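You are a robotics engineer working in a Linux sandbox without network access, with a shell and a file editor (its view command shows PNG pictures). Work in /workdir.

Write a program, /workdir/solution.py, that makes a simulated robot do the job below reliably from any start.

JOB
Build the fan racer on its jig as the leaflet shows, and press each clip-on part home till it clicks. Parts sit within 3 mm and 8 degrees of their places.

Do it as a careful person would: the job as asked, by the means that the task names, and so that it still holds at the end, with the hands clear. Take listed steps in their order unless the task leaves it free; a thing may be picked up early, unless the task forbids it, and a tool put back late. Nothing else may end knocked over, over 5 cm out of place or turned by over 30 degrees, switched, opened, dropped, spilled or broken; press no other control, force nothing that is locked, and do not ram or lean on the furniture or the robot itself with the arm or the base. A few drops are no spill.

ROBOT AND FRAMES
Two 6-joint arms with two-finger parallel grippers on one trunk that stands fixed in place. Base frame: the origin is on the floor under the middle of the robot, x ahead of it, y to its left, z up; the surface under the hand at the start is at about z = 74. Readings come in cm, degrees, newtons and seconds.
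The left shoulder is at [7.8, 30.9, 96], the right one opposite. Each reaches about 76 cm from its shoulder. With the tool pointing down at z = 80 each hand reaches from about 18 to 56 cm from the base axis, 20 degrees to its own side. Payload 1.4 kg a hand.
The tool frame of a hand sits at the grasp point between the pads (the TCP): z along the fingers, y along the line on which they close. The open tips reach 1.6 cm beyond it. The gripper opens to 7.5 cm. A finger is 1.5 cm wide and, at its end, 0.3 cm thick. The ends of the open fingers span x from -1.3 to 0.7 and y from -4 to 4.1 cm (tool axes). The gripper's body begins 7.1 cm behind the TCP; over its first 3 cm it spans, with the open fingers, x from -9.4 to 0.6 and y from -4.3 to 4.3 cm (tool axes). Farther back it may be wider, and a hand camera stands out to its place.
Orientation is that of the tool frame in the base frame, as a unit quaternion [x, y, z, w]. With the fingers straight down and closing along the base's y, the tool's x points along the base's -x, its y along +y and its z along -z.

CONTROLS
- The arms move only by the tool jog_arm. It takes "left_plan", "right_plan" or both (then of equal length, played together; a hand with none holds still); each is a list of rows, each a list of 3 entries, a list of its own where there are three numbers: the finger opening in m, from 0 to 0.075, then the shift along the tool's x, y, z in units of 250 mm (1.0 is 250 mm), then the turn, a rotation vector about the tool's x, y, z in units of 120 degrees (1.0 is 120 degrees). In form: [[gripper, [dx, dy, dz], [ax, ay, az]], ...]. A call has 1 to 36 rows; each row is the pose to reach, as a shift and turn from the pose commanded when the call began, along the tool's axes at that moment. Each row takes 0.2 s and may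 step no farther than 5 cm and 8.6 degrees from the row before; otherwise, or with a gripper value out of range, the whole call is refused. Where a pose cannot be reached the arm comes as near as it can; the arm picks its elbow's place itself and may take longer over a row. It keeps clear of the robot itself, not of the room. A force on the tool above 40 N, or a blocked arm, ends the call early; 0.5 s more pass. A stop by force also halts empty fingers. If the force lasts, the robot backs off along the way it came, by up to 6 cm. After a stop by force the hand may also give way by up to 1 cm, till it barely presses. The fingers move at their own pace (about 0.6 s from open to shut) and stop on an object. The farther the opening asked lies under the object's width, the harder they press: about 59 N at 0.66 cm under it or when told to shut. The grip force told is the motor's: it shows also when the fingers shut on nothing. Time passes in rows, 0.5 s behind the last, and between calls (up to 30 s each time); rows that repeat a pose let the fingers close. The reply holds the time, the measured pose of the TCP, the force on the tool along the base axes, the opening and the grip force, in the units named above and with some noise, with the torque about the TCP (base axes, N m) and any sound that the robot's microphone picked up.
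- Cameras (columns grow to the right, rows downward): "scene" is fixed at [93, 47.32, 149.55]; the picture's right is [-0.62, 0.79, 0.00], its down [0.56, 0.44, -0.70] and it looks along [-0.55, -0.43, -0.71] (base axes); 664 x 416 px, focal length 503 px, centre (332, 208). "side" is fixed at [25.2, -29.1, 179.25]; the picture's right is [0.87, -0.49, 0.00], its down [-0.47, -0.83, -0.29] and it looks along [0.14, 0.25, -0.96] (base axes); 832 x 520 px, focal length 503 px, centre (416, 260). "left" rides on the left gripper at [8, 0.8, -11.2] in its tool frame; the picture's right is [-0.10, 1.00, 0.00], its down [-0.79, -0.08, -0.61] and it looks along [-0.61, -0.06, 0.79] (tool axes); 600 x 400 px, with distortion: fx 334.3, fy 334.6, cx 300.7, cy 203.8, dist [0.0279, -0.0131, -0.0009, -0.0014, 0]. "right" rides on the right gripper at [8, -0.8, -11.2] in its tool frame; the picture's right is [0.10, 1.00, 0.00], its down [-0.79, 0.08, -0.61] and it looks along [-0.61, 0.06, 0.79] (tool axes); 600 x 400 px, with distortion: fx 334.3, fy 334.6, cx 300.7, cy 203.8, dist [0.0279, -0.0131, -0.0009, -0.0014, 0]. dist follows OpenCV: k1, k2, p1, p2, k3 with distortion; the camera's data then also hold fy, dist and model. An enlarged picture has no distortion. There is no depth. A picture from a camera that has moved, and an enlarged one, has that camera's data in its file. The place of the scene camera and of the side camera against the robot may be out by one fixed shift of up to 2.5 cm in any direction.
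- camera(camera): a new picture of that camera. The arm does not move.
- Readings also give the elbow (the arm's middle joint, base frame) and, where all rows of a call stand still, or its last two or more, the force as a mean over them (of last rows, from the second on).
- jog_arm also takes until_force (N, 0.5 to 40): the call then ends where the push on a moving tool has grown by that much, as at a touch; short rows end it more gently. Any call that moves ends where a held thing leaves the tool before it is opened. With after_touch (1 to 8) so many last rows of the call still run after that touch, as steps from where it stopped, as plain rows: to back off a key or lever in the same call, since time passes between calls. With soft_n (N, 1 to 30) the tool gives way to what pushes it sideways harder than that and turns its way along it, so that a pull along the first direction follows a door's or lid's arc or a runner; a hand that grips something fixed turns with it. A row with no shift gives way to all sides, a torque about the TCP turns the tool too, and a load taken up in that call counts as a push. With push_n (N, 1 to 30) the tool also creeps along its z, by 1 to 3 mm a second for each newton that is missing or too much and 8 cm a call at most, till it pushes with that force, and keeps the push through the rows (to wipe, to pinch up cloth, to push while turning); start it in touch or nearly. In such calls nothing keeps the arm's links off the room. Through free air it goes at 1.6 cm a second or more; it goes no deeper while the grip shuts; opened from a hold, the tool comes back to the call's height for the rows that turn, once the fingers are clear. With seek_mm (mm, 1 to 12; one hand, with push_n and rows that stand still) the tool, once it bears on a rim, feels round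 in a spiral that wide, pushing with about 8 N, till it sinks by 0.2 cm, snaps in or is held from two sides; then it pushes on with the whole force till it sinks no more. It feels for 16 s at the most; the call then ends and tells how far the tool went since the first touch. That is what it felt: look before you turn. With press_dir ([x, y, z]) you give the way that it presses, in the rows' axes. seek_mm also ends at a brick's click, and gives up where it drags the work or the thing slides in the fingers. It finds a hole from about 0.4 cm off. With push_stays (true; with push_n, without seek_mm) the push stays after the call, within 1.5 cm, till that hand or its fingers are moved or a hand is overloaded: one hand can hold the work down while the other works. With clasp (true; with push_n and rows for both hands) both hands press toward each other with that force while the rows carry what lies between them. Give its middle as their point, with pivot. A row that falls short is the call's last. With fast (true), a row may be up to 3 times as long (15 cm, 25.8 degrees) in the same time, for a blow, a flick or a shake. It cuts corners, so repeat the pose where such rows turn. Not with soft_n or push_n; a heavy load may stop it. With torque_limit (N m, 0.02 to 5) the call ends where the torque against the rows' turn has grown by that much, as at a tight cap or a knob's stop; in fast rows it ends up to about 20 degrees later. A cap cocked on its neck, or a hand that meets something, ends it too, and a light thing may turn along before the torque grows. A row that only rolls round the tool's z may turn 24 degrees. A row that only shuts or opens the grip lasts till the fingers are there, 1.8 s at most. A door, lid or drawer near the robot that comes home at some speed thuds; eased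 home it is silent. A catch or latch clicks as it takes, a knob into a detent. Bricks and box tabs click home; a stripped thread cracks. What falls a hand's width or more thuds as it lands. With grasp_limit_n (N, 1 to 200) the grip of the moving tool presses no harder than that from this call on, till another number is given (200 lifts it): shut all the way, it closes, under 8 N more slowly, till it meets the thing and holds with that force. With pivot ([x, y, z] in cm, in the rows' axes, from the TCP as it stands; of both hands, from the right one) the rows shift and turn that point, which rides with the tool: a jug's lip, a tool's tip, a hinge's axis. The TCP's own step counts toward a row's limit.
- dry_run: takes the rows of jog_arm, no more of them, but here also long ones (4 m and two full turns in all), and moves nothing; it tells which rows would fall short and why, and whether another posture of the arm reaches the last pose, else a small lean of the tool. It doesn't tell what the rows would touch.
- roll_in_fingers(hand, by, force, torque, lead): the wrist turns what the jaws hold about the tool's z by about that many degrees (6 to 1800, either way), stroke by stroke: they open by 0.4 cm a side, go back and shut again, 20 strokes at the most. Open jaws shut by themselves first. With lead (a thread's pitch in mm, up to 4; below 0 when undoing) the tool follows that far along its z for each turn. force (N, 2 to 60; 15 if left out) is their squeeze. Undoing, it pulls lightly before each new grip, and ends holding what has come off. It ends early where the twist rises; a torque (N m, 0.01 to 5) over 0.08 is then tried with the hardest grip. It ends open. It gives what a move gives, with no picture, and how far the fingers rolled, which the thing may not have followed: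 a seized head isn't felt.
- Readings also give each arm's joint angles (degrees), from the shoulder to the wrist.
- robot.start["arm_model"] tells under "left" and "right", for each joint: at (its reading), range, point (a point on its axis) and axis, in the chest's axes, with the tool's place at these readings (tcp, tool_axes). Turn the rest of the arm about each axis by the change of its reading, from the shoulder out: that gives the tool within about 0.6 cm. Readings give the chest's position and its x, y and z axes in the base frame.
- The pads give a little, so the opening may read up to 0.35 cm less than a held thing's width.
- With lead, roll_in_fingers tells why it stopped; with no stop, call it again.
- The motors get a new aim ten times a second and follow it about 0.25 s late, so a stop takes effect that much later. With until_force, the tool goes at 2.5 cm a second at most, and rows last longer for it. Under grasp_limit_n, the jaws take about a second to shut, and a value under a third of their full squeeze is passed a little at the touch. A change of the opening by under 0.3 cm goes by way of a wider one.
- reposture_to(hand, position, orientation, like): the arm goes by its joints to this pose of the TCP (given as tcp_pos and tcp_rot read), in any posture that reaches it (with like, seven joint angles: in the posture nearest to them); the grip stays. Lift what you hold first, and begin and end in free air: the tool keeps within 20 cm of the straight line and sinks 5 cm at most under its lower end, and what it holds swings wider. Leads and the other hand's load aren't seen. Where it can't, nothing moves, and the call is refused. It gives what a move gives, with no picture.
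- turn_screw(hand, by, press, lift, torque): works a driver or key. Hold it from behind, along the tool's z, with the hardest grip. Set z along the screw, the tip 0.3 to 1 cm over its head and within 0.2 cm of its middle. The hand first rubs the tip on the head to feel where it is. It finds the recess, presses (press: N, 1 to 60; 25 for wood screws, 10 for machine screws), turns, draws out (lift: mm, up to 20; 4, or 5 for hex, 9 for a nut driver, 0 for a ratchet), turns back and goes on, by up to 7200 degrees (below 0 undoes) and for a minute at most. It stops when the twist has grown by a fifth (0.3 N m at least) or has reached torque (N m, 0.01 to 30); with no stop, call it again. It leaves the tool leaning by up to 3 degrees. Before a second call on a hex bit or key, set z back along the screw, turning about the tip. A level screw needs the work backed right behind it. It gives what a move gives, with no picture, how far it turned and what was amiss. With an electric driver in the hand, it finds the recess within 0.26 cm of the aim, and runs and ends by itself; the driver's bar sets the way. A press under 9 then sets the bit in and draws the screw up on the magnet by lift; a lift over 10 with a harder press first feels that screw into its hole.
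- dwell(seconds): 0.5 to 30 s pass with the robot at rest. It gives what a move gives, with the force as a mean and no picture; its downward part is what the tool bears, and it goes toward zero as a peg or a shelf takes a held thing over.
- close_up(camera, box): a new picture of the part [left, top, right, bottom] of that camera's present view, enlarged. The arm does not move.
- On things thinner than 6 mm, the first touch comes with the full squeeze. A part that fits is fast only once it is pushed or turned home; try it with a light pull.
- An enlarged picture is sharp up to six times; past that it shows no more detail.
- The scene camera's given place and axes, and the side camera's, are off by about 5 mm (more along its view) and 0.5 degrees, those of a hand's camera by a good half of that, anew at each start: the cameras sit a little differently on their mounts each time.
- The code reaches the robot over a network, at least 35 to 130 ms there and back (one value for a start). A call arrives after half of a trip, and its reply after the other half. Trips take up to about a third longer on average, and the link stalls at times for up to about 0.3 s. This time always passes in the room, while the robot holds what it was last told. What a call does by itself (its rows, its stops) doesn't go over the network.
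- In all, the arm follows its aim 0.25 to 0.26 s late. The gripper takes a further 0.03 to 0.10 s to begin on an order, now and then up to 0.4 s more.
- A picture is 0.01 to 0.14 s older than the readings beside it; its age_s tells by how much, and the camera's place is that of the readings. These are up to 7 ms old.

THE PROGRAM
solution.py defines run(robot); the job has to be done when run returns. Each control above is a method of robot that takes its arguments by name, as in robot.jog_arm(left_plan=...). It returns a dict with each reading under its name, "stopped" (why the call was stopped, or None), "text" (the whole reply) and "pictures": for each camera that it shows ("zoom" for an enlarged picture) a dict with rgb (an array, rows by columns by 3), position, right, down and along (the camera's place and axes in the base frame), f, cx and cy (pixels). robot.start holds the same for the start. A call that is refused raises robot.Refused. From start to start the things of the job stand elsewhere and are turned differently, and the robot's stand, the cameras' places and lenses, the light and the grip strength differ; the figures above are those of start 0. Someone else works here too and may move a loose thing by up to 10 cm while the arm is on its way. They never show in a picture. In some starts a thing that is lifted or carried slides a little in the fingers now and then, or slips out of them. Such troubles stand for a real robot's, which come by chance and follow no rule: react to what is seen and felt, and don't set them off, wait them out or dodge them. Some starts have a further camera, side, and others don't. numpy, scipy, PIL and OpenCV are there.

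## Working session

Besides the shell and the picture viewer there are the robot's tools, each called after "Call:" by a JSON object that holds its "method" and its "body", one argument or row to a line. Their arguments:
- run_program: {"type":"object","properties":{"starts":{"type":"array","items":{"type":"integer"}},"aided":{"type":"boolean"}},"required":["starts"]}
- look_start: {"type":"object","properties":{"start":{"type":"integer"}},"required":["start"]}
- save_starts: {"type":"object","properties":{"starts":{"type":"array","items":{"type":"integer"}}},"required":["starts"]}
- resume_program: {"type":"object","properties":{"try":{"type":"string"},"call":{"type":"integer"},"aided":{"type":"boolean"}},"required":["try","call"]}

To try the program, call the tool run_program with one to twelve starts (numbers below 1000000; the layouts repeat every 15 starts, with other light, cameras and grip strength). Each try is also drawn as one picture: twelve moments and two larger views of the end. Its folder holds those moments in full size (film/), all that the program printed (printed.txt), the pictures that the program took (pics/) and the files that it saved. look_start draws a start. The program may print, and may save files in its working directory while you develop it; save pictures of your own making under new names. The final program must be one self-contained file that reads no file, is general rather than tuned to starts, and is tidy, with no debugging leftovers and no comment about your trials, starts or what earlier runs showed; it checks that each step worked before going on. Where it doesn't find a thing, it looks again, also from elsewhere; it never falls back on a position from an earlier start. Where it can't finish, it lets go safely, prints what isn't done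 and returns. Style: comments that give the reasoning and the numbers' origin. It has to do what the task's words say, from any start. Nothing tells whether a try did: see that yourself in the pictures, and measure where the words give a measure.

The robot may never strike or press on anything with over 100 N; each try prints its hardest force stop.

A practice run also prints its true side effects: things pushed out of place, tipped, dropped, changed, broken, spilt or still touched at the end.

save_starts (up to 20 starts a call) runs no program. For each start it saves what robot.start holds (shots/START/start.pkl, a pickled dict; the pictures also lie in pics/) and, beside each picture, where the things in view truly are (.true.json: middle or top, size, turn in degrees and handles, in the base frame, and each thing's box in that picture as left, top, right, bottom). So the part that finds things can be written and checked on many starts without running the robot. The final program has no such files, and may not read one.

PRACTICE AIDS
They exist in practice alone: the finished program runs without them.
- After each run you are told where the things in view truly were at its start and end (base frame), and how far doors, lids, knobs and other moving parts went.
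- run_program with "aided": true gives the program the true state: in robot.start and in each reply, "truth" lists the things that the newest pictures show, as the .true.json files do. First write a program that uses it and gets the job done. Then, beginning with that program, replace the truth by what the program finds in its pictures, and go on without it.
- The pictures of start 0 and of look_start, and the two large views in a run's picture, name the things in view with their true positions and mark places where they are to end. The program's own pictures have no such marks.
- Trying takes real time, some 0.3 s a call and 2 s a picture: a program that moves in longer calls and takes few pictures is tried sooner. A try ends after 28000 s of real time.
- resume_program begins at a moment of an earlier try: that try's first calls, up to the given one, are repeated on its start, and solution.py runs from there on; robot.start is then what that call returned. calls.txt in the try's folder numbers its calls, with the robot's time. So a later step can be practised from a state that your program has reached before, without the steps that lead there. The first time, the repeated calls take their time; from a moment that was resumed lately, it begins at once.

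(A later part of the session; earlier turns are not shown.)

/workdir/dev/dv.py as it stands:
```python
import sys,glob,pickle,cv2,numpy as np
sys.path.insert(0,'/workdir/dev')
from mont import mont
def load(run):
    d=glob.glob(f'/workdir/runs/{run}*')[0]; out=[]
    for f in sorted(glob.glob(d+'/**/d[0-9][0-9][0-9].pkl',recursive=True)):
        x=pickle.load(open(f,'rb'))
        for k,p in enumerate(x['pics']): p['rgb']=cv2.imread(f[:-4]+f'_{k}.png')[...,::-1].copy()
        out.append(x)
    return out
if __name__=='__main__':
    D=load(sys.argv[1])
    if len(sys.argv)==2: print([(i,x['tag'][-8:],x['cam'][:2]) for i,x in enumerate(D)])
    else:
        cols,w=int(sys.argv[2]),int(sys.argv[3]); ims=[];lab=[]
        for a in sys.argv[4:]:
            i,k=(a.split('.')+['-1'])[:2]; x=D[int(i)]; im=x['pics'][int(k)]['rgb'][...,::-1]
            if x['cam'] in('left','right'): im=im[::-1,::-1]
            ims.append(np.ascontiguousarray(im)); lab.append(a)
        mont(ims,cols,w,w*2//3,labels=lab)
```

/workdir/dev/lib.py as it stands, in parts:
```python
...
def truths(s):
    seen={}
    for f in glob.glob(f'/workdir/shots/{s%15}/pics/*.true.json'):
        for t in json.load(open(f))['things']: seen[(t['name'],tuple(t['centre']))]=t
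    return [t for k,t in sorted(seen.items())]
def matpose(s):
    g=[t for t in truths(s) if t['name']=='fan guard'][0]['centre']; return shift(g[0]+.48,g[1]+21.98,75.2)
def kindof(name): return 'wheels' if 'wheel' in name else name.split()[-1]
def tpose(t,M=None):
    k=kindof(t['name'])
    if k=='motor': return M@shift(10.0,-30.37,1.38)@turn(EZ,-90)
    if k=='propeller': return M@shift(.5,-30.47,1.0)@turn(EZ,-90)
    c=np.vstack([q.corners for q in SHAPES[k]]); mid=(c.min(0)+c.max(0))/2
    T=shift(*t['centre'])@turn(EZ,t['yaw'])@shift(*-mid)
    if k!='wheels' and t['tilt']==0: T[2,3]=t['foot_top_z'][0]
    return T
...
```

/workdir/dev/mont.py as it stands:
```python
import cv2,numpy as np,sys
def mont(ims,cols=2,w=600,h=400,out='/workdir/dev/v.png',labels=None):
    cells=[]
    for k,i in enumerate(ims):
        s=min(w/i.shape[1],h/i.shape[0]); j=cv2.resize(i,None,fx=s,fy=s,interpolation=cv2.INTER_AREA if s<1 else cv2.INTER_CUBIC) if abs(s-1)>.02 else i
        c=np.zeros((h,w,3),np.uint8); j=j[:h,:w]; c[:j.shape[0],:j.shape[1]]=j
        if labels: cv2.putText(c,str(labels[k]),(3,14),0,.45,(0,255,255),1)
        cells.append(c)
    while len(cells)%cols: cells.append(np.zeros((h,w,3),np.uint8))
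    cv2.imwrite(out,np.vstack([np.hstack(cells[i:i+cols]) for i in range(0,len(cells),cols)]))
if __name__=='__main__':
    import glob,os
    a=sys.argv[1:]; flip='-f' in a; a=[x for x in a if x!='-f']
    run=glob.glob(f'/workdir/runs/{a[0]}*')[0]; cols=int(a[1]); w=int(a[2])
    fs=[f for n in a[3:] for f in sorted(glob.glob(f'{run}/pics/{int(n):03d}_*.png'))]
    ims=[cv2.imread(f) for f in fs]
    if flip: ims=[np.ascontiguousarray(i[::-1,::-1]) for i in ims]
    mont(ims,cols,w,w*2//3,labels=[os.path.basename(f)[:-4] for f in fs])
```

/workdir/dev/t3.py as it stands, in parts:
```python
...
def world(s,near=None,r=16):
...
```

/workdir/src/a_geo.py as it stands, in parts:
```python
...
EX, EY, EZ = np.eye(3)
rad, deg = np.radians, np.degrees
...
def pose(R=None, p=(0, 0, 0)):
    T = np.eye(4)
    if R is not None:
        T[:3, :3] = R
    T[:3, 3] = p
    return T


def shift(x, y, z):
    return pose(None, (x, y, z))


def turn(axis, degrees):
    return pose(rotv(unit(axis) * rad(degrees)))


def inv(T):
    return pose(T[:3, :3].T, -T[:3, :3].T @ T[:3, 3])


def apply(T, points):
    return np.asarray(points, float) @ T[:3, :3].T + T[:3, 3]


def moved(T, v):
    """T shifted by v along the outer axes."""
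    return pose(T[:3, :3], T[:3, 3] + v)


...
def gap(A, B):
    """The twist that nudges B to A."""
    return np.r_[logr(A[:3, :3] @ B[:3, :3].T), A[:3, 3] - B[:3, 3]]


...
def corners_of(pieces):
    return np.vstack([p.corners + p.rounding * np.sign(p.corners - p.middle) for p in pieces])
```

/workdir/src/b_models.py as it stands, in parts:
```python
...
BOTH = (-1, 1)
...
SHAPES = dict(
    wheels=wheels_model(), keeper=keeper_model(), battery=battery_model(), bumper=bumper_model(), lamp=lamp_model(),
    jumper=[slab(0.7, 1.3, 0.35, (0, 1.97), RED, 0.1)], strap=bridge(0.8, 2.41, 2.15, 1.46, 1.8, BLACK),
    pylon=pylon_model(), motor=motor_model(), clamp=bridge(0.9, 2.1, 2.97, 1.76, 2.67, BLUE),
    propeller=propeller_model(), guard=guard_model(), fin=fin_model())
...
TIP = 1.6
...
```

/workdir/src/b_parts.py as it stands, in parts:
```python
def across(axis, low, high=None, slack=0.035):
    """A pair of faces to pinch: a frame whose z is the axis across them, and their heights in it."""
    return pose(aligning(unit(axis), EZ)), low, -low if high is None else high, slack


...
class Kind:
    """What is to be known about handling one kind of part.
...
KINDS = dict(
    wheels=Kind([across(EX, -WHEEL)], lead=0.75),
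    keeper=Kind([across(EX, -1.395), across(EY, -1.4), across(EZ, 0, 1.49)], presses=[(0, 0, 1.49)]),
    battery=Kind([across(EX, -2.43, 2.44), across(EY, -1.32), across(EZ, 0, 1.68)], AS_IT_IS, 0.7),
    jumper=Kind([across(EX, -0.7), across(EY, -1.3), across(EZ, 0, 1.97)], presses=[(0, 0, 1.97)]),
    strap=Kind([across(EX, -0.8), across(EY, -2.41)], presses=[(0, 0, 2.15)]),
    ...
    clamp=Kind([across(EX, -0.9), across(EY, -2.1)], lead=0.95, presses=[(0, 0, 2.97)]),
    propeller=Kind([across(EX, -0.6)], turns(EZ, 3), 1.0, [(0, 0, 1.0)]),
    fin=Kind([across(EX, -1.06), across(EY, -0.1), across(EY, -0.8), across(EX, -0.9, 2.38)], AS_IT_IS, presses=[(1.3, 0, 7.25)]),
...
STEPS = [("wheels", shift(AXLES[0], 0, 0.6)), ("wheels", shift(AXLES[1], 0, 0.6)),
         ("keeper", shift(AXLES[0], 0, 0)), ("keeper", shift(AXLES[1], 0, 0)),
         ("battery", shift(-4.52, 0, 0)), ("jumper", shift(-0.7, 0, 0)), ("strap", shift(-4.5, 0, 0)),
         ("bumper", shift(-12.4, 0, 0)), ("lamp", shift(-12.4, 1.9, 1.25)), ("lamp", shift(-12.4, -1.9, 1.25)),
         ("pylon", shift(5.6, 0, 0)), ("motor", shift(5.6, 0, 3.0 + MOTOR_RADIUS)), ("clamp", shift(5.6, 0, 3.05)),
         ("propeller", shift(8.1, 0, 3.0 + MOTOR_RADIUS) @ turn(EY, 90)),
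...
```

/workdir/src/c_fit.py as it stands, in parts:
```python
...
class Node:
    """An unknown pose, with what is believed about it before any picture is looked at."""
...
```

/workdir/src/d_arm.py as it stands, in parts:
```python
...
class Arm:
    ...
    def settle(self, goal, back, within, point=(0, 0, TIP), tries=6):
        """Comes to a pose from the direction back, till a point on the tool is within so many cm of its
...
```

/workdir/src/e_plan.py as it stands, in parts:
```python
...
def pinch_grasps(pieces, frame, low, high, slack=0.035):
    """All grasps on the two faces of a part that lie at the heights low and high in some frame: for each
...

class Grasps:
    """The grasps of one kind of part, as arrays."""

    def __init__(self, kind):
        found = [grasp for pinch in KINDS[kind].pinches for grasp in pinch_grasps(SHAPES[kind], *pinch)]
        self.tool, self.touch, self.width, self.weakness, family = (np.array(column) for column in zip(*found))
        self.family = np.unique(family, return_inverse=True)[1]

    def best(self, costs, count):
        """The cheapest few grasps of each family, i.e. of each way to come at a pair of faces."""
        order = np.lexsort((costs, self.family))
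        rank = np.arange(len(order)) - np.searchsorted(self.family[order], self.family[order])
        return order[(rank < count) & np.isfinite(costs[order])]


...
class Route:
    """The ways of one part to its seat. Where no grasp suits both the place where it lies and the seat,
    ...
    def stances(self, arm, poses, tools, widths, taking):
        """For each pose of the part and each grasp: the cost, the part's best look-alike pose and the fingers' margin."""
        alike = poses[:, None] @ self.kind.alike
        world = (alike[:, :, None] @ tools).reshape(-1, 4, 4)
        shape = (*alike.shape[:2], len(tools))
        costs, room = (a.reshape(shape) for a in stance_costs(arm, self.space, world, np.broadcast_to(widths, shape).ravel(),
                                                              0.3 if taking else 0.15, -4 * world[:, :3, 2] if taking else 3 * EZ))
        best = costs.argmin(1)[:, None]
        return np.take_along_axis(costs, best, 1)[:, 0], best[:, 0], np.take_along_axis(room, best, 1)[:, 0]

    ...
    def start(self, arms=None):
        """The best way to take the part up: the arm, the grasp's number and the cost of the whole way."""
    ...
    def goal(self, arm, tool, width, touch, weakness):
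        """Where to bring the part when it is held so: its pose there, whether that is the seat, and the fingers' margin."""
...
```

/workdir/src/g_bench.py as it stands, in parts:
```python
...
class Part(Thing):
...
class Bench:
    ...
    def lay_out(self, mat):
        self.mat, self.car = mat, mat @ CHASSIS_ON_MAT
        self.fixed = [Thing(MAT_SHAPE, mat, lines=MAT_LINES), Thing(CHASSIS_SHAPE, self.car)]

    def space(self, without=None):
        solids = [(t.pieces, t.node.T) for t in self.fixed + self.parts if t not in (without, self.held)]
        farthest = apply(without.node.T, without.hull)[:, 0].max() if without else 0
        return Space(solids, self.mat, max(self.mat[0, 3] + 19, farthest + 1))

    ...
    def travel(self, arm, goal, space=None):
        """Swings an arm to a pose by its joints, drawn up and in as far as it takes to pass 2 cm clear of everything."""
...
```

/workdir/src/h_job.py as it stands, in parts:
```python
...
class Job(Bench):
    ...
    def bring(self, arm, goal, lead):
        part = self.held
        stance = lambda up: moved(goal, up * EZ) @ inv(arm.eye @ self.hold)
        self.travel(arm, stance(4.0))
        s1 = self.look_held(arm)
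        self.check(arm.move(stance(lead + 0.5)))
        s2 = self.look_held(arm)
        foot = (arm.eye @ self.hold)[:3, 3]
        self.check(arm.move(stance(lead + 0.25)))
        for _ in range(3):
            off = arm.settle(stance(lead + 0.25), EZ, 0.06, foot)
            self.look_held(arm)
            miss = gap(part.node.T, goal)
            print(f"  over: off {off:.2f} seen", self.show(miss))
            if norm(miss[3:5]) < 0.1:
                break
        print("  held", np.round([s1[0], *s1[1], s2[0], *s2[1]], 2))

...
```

View /workdir/dev/leaf1.png

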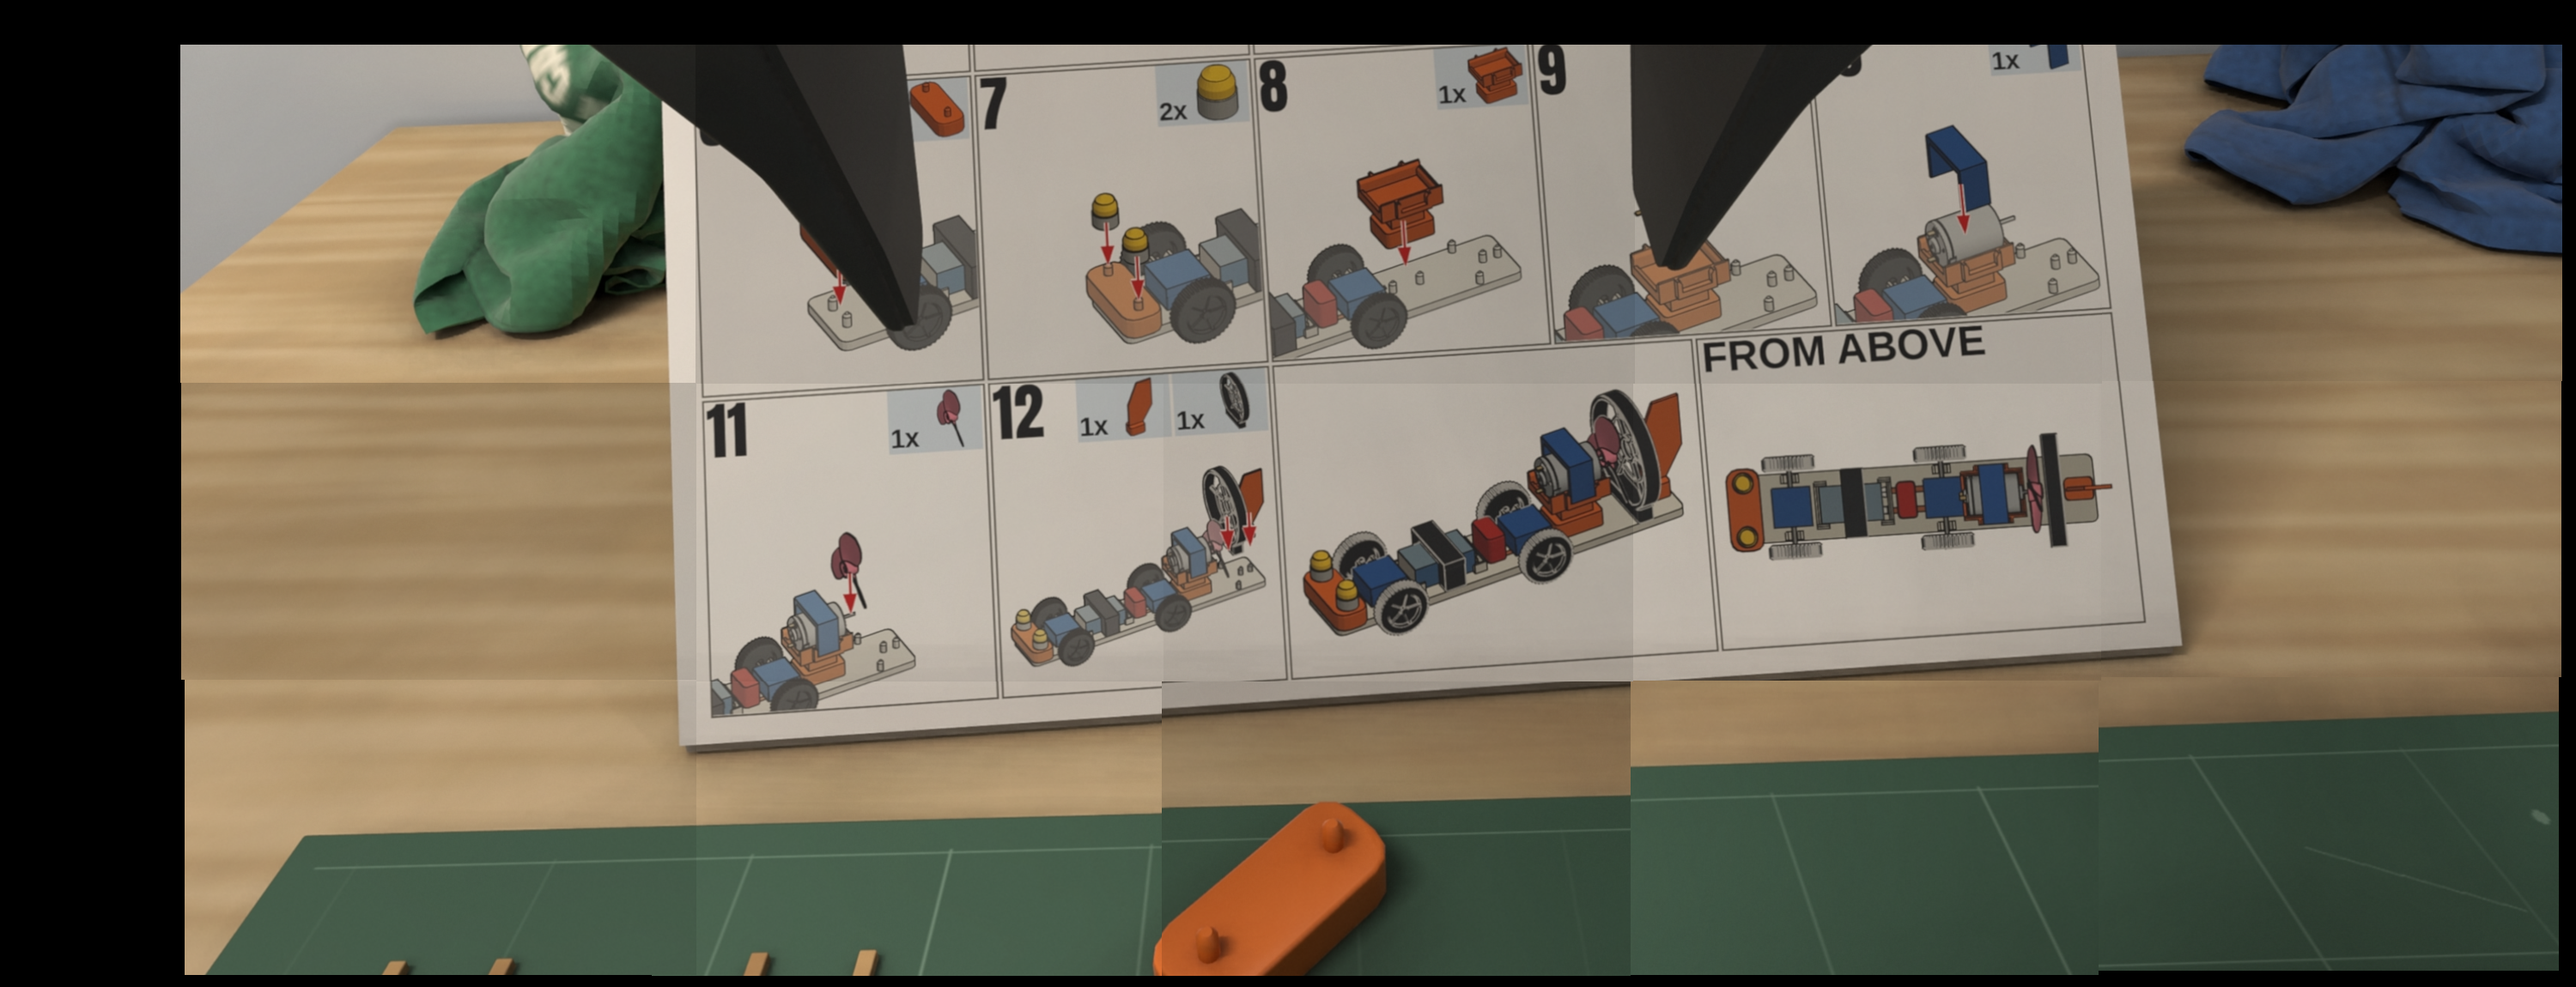

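View /workdir/dev/leaf2.png

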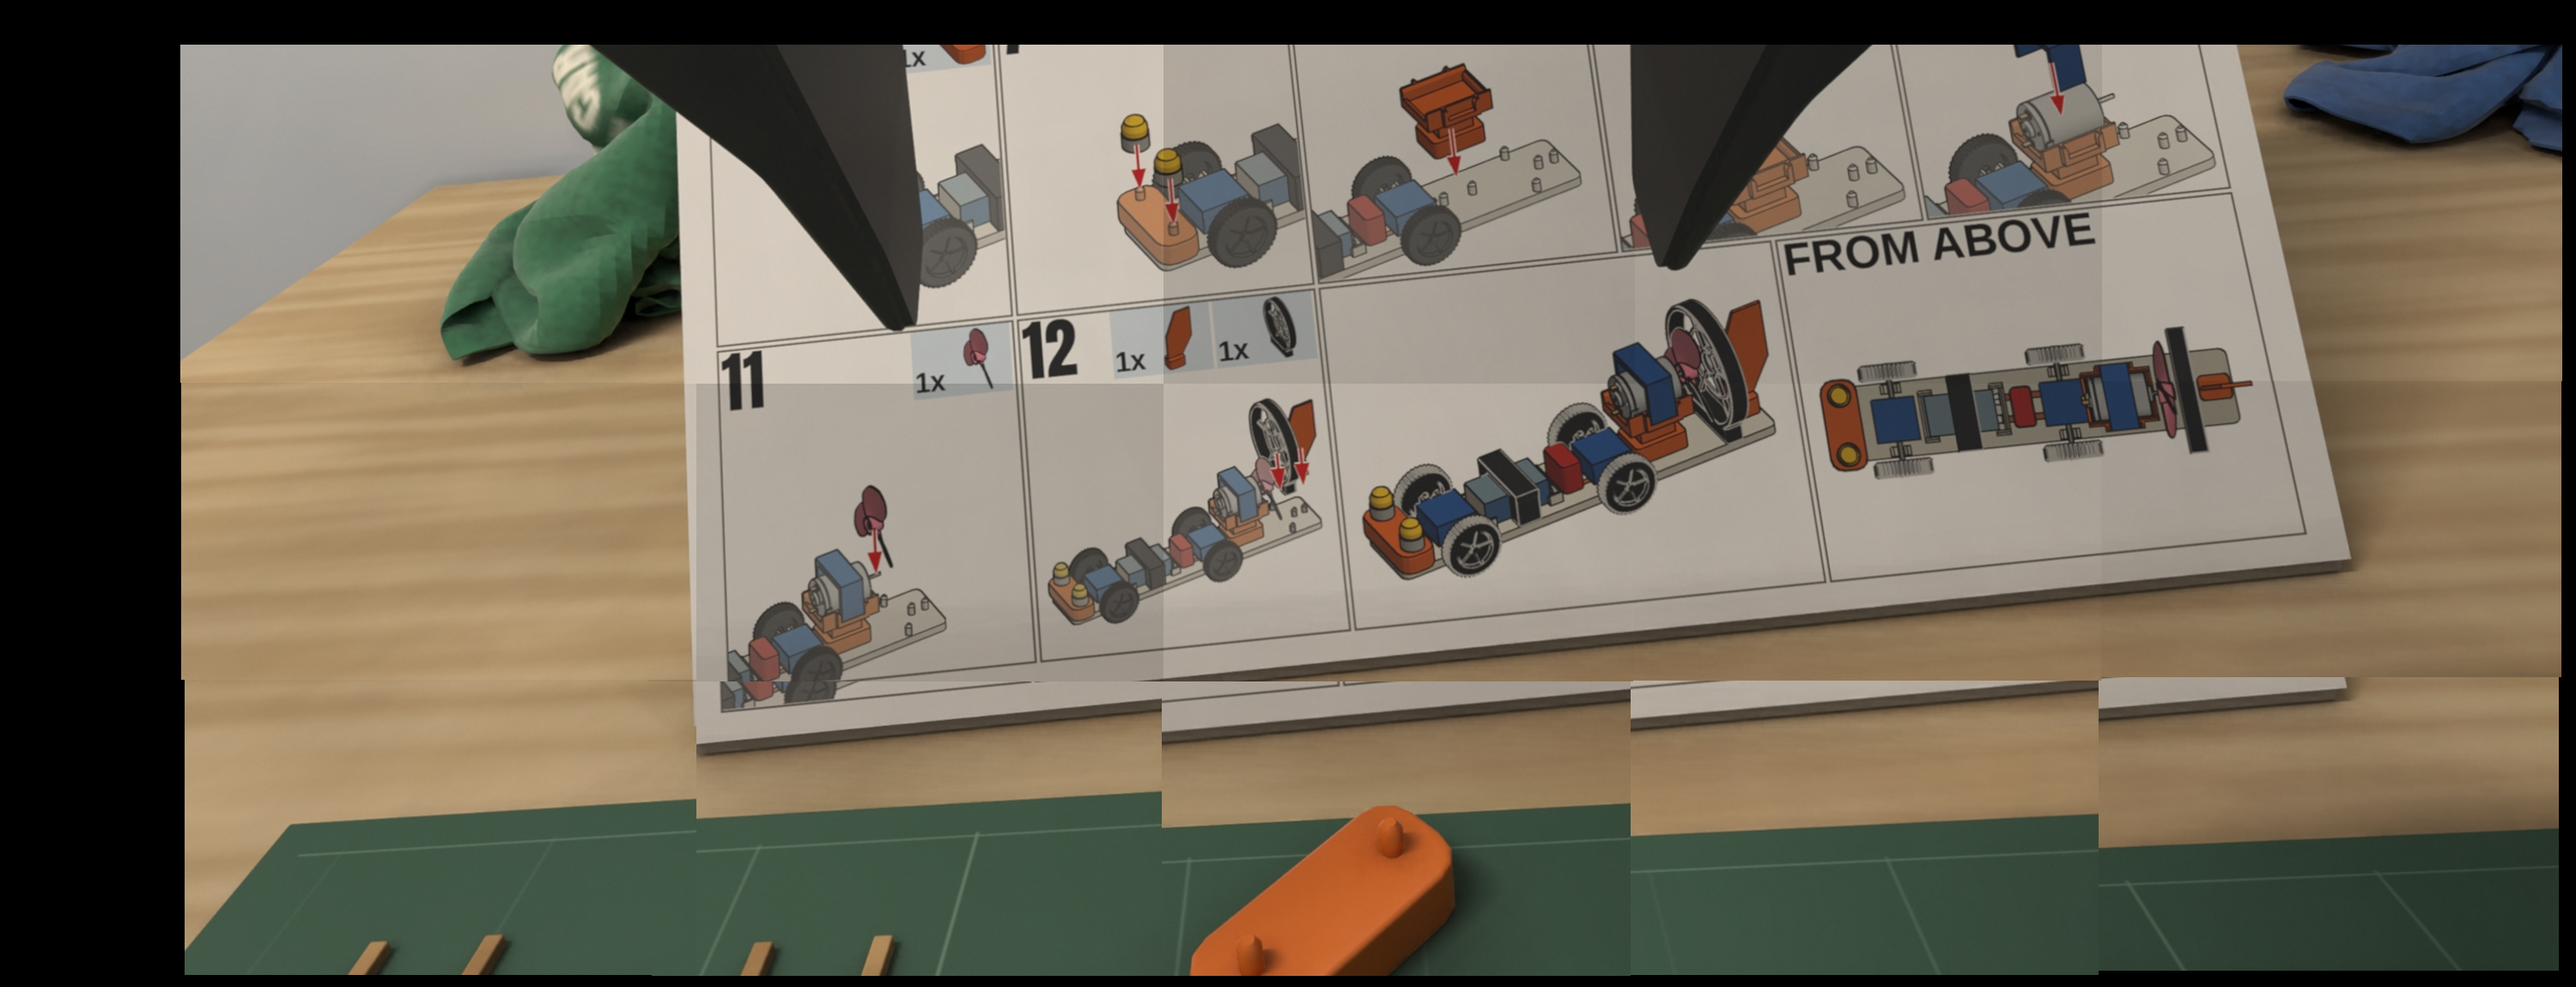

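View /workdir/dev/fit_propeller.png

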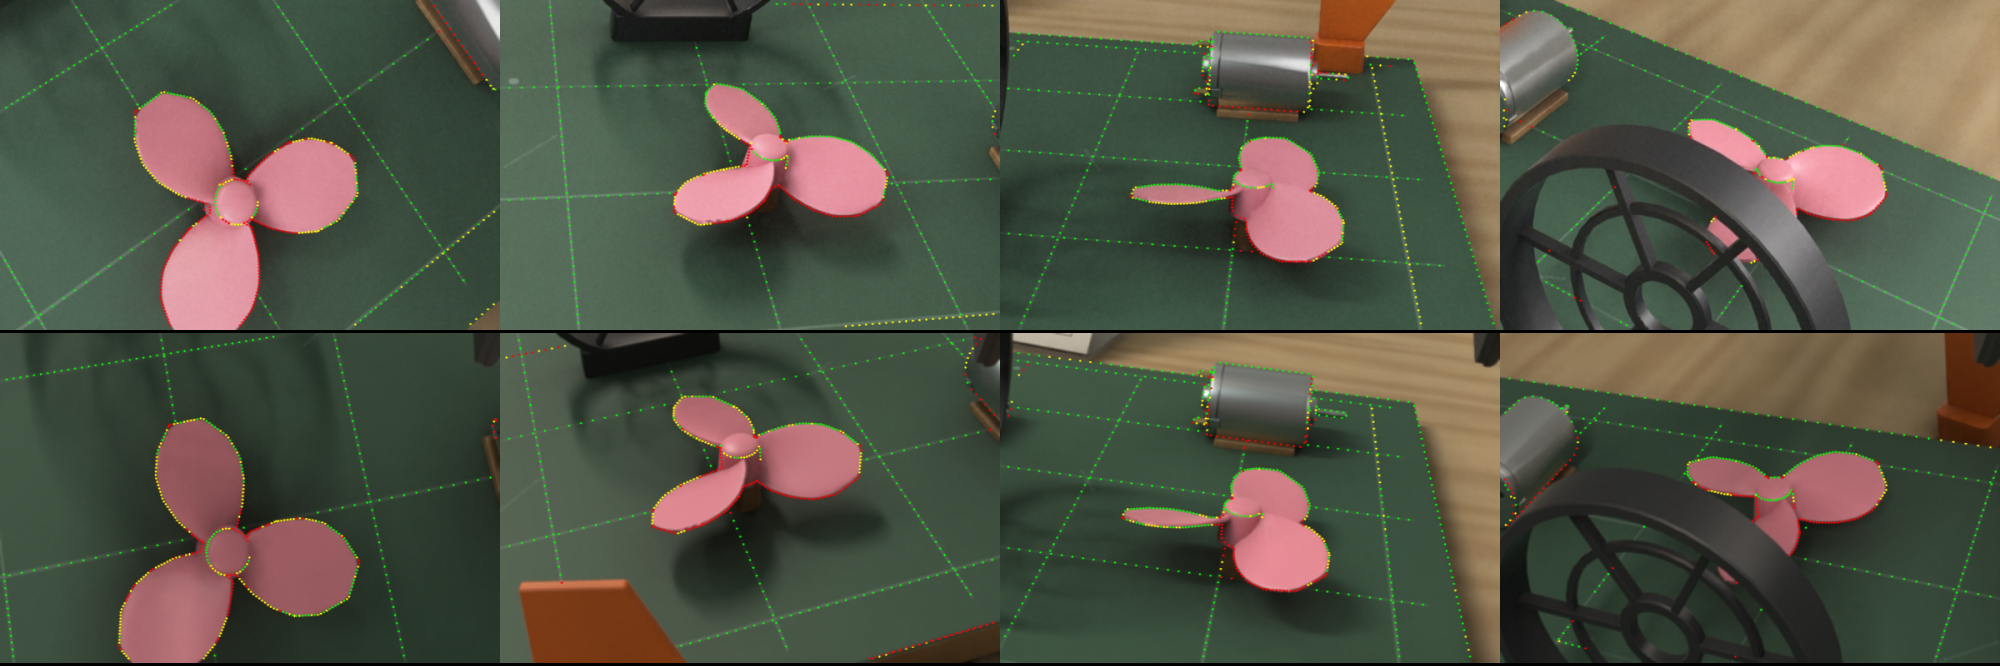

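View /workdir/dev/fit_motor.png

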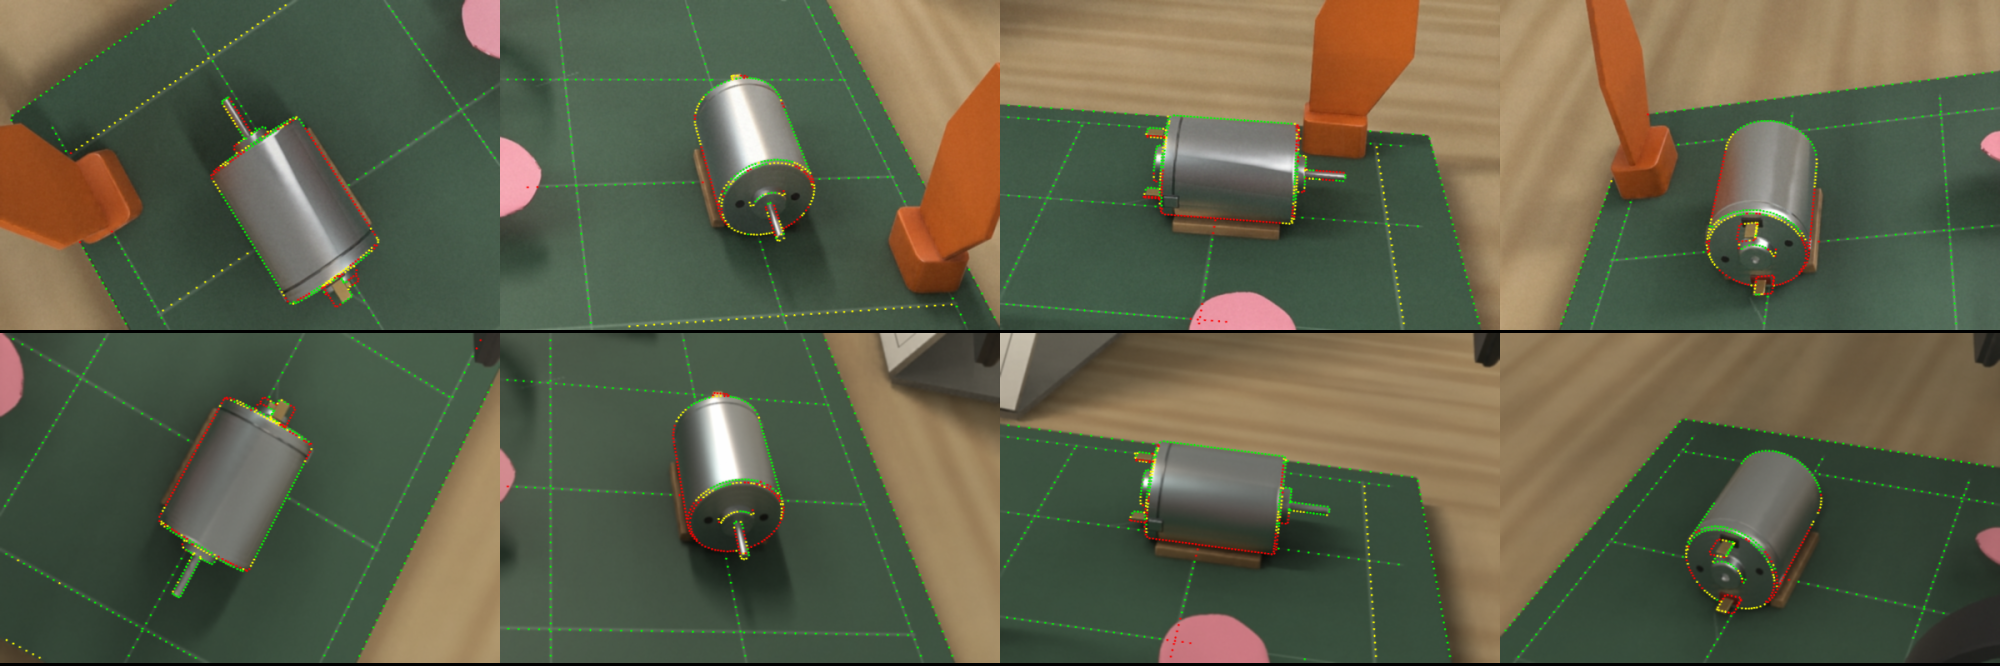

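```bash
cd /workdir && ls runs/012_start12 | grep -v '^w[0-9]' ; sed -n 150,182p runs/012_start12/calls.txt | cut -c1-220; grep -c . runs/012_start12/calls.txt; grep -n -i snap runs/012_start12/calls.txt | cut -c1-200
```

```text
calls.txt
film
film.png
pics
printed.txt
solution.py
150 201.8 s close_up
151 203.4 s jog_arm
152 203.5 s close_up
153 203.7 s close_up
154 204.7 s jog_arm
155 206.2 s jog_arm
156 207.6 s jog_arm
157 209.1 s jog_arm
158 210.5 s jog_arm
159 210.6 s close_up
160 210.8 s close_up
161 214.4 s jog_arm
162 214.5 s close_up
163 214.7 s close_up
164 215.7 s reposture_to
165 217.0 s jog_arm
166 218.7 s jog_arm
167 218.8 s close_up
168 219.0 s close_up
169 226.0 s jog_arm
170 228.7 s jog_arm
171 228.8 s close_up
172 229.3 s close_up
173 231.0 s jog_arm
174 231.1 s close_up
175 231.2 s close_up
176 232.8 s jog_arm
177 234.2 s jog_arm
178 235.6 s jog_arm
179 237.0 s jog_arm
180 238.5 s jog_arm
181 239.5 s jog_arm
182 239.7 s close_up
287
```

```bash
cd /workdir && python3 - <<'E'
import pickle
s=pickle.load(open('shots/0/start.pkl','rb'))
print(s.keys())
for k,v in s['arm_model']['right'].items(): print(k,v)
print(s['text'][:1500])
E
```

```text
dict_keys(['stopped', 'text', 'time', 'left_tcp_pos', 'left_tcp_rot', 'left_wrist_force', 'left_torque', 'left_width', 'left_grasp_force', 'left_joint angles', 'left_elbow', 'right_tcp_pos', 'right_tcp_rot', 'right_wrist_force', 'right_torque', 'right_width', 'right_grasp_force', 'right_joint angles', 'right_elbow', 'chest position', 'chest axes', 'pictures', 'arm_model'])
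at [15.43, 12.33, 0.0, 92.16, 74.87, 89.55, 15.44]
range [[-148.0, 173.0], [-88.0, 118.0], [0.0, 0.0], [2.0, 175.0], [-88.0, 88.0], [2.0, 178.0], [-118.0, 118.0]]
point [[6.0, -30.0, -4.09], [7.93, -29.47, 0.0], [7.93, -29.47, 0.0], [13.36, -27.97, 25.79], [37.68, -21.26, 25.47], [41.56, -20.19, 18.11], [37.79, -21.2, 14.54]]
axis [[0.0, 0.0, 1.0], [-0.266, 0.964, 0.0], [0.0, 0.0, 0.0], [-0.266, 0.964, 0.0], [-0.266, 0.964, 0.0], [-0.9639, -0.266, -0.0112], [0.0087, 0.0106, -0.9999]]
slides [False, False, False, False, False, False, False]
tcp [33.5, -21.06, 1.4]
tool_axes [[-1.0, 0.0001, -0.0087], [0.0001, 0.9999, 0.0106], [0.0087, 0.0106, -0.9999]]
time: 0.0
left_tcp_pos: [27.93, 43.78, 100.55]
left_tcp_rot: [-0.002, 1.0, 0.007, -0.002]
left_wrist_force: [0.5, -0.5, 0.7]
left_torque: [-0.02, 0.02, 0.01]
left_width: 7.49
left_grasp_force: 0.1
left_joint angles: [-27.2, 5.6, 0.0, 93.0, 81.4, 90.8, -27.0]
left_elbow: [10.08, 32.09, 122.32]
right_tcp_pos: [33.51, -21.07, 97.4]
right_tcp_rot: [0.0, 1.0, 0.005, 0.004]
right_wrist_force: [0.6, 0.4, -1.1]
right_torque: [0.03, -0.04, -0.03]
right_width: 7.49
right_grasp_force: 0.3
right_joint angles: [15.4, 12.3, 0.0, 92.2, 74.9, 89.5, 15.4]
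right_elbow: [13.4, -28.01, 121.8]
chest position: [-0.0, -0.02, 96.0]
chest axes: [[1.0, 0.0, 0.0], [0.0, 1.0, 0.0], [0.0, 0.0, 1.0]]
```

```bash
cd /workdir && python3 - <<'E'
import re
p='src/e_plan.py'; s=open(p).read()
s=s.replace('''class Grasps:
    """The grasps of one kind of part, as arrays."""

    def __init__(self, kind):
        found = [grasp for pinch in KINDS[kind].pinches for grasp in pinch_grasps(SHAPES[kind], *pinch)]
''','''def propeller_grasps():
    """The propeller has no two faces to pinch. It is held at three points of its rim: one finger on a blade's
    tip, the other across the two other blades, for which the fingers lean till their slanting edges lie nearly flat."""
    found, frame = [], turn(EZ, -1.3)       # its x runs from the one finger to the other
    for way, tilt in product(BOTH, (36, 40, 44)):
        z = np.array([0, way * np.sin(rad(tilt)), -np.cos(rad(tilt))])
        x = np.array([0, way * np.cos(rad(tilt)), np.sin(rad(tilt))])
        rise = 4.2 * np.tan(rad(48 - tilt))
        heel = min(-0.1, (0.5 if way > 0 else -0.1) - rise)
        corner = np.array([-0.56, 2.15 * way, heel])
        tool = pose(np.array([x, np.cross(z, x), z]).T, corner + 0.58 * x - TIP * z)
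        found.append((frame @ tool, np.array([0, 0, 0.5]), 5.62, 2.0, 100 * way + tilt))
    return found


class Grasps:
    """The grasps of one kind of part, as arrays."""

    def __init__(self, kind):
        found = [grasp for pinch in KINDS[kind].pinches for grasp in pinch_grasps(SHAPES[kind], *pinch)] or propeller_grasps()
''')
s=s.replace("-4 * world[:, :3, 2] if taking else 3 * EZ))","-4 * world[:, :3, 2] if taking else 3 * (self.seat[:3, 2] if poses.base is self.seat else EZ)))")
open(p,'w').write(s)
p='src/b_parts.py'; s=open(p).read()
s=s.replace("propeller=Kind([across(EX, -0.6)],","propeller=Kind([],")
open(p,'w').write(s)
p='src/h_job.py'; s=open(p).read()
s=s.replace('''        stance = lambda up: moved(goal, up * EZ) @ inv(arm.eye @ self.hold)
        self.travel(arm, stance(4.0))''','''        stance = lambda up: goal @ shift(0, 0, up) @ inv(arm.eye @ self.hold)
        self.travel(arm, stance(4.0))''')
s=s.replace("off = arm.settle(stance(lead + 0.25), EZ, 0.06, foot)","off = arm.settle(stance(lead + 0.25), goal[:3, 2], 0.06, foot)")
s=s.replace("miss = gap(part.node.T, goal)\n","miss = gap(inv(goal) @ part.node.T, np.eye(4))\n")
open(p,'w').write(s)
E
cat > dev/t16.py <<'E'
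exec(open('/workdir/dev/lib.py').read())
C=corners_of(SHAPES['propeller'])
for a in (-3,-1.3,0,1.3,3.3,5,8):
    P=apply(inv(turn(EZ,a)),C); 
    i=P[:,0].argmin(); j=np.where(P[:,1]>0,P[:,0],-9).argmax(); k=np.where(P[:,1]<0,P[:,0],-9).argmax()
    print(a,P[i],P[j],P[k])
class R: start=None
for s in (2,11,5,0):
    r=R(); r.start=pickle.load(open(f'shots/{s}/start.pkl','rb')); job=Job(r); M=matpose(s); job.lay_out(M)
    for t in truths(s): job.parts.append(Part(kindof(t['name']),tpose(t,M)))
    for kind,S in STEPS[:13]:
        p=[p for p in job.parts if p.kind==kind and not p.seated][0]; p.seated=True; p.node=Node(job.car@S)
    p=[p for p in job.parts if p.kind=='propeller'][0]
    route=Route(job.arms,job.space(p),job.mat,p,job.car@STEPS[13][1])
    print(s,route.taking[job.arms[1]],route.seating[job.arms[1]],route.seating[job.arms[0]])
E
python3 dev/t16.py
```

```text
-3 [-3.395 -0.143  0.35 ] [1.858 2.242 0.17 ] [ 2.593 -1.57   0.76 ]
-1.3 [-3.398 -0.043  0.35 ] [1.924 2.186 0.17 ] [ 2.545 -1.646  0.76 ]
0 [-3.398  0.034  0.35 ] [1.973 2.142 0.17 ] [ 2.507 -1.703  0.76 ]
1.3 [-3.396  0.112  0.35 ] [2.021 2.097 0.17 ] [ 2.468 -1.76   0.76 ]
3.3 [-3.39 -0.7   0.62] [2.093 2.025 0.17 ] [ 2.405 -1.845  0.76 ]
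5 [-3.409 -0.599  0.62 ] [2.152 1.962 0.17 ] [ 2.349 -1.915  0.76 ]
8 [-3.436 -0.42   0.62 ] [2.252 1.847 0.17 ] [ 2.245 -2.036  0.76 ]
2 [10.134  4.186  4.271    inf    inf    inf] [inf inf inf inf inf inf] [inf inf inf inf inf inf]
11 [9.659 3.775 3.904   inf   inf   inf] [inf inf inf inf inf inf] [inf inf inf inf inf inf]
5 [inf inf inf inf inf inf] [inf inf inf inf inf inf] [inf inf inf inf inf inf]
0 [10.497  4.554  4.655    inf    inf    inf] [inf inf inf inf inf inf] [inf inf inf inf inf inf]
```

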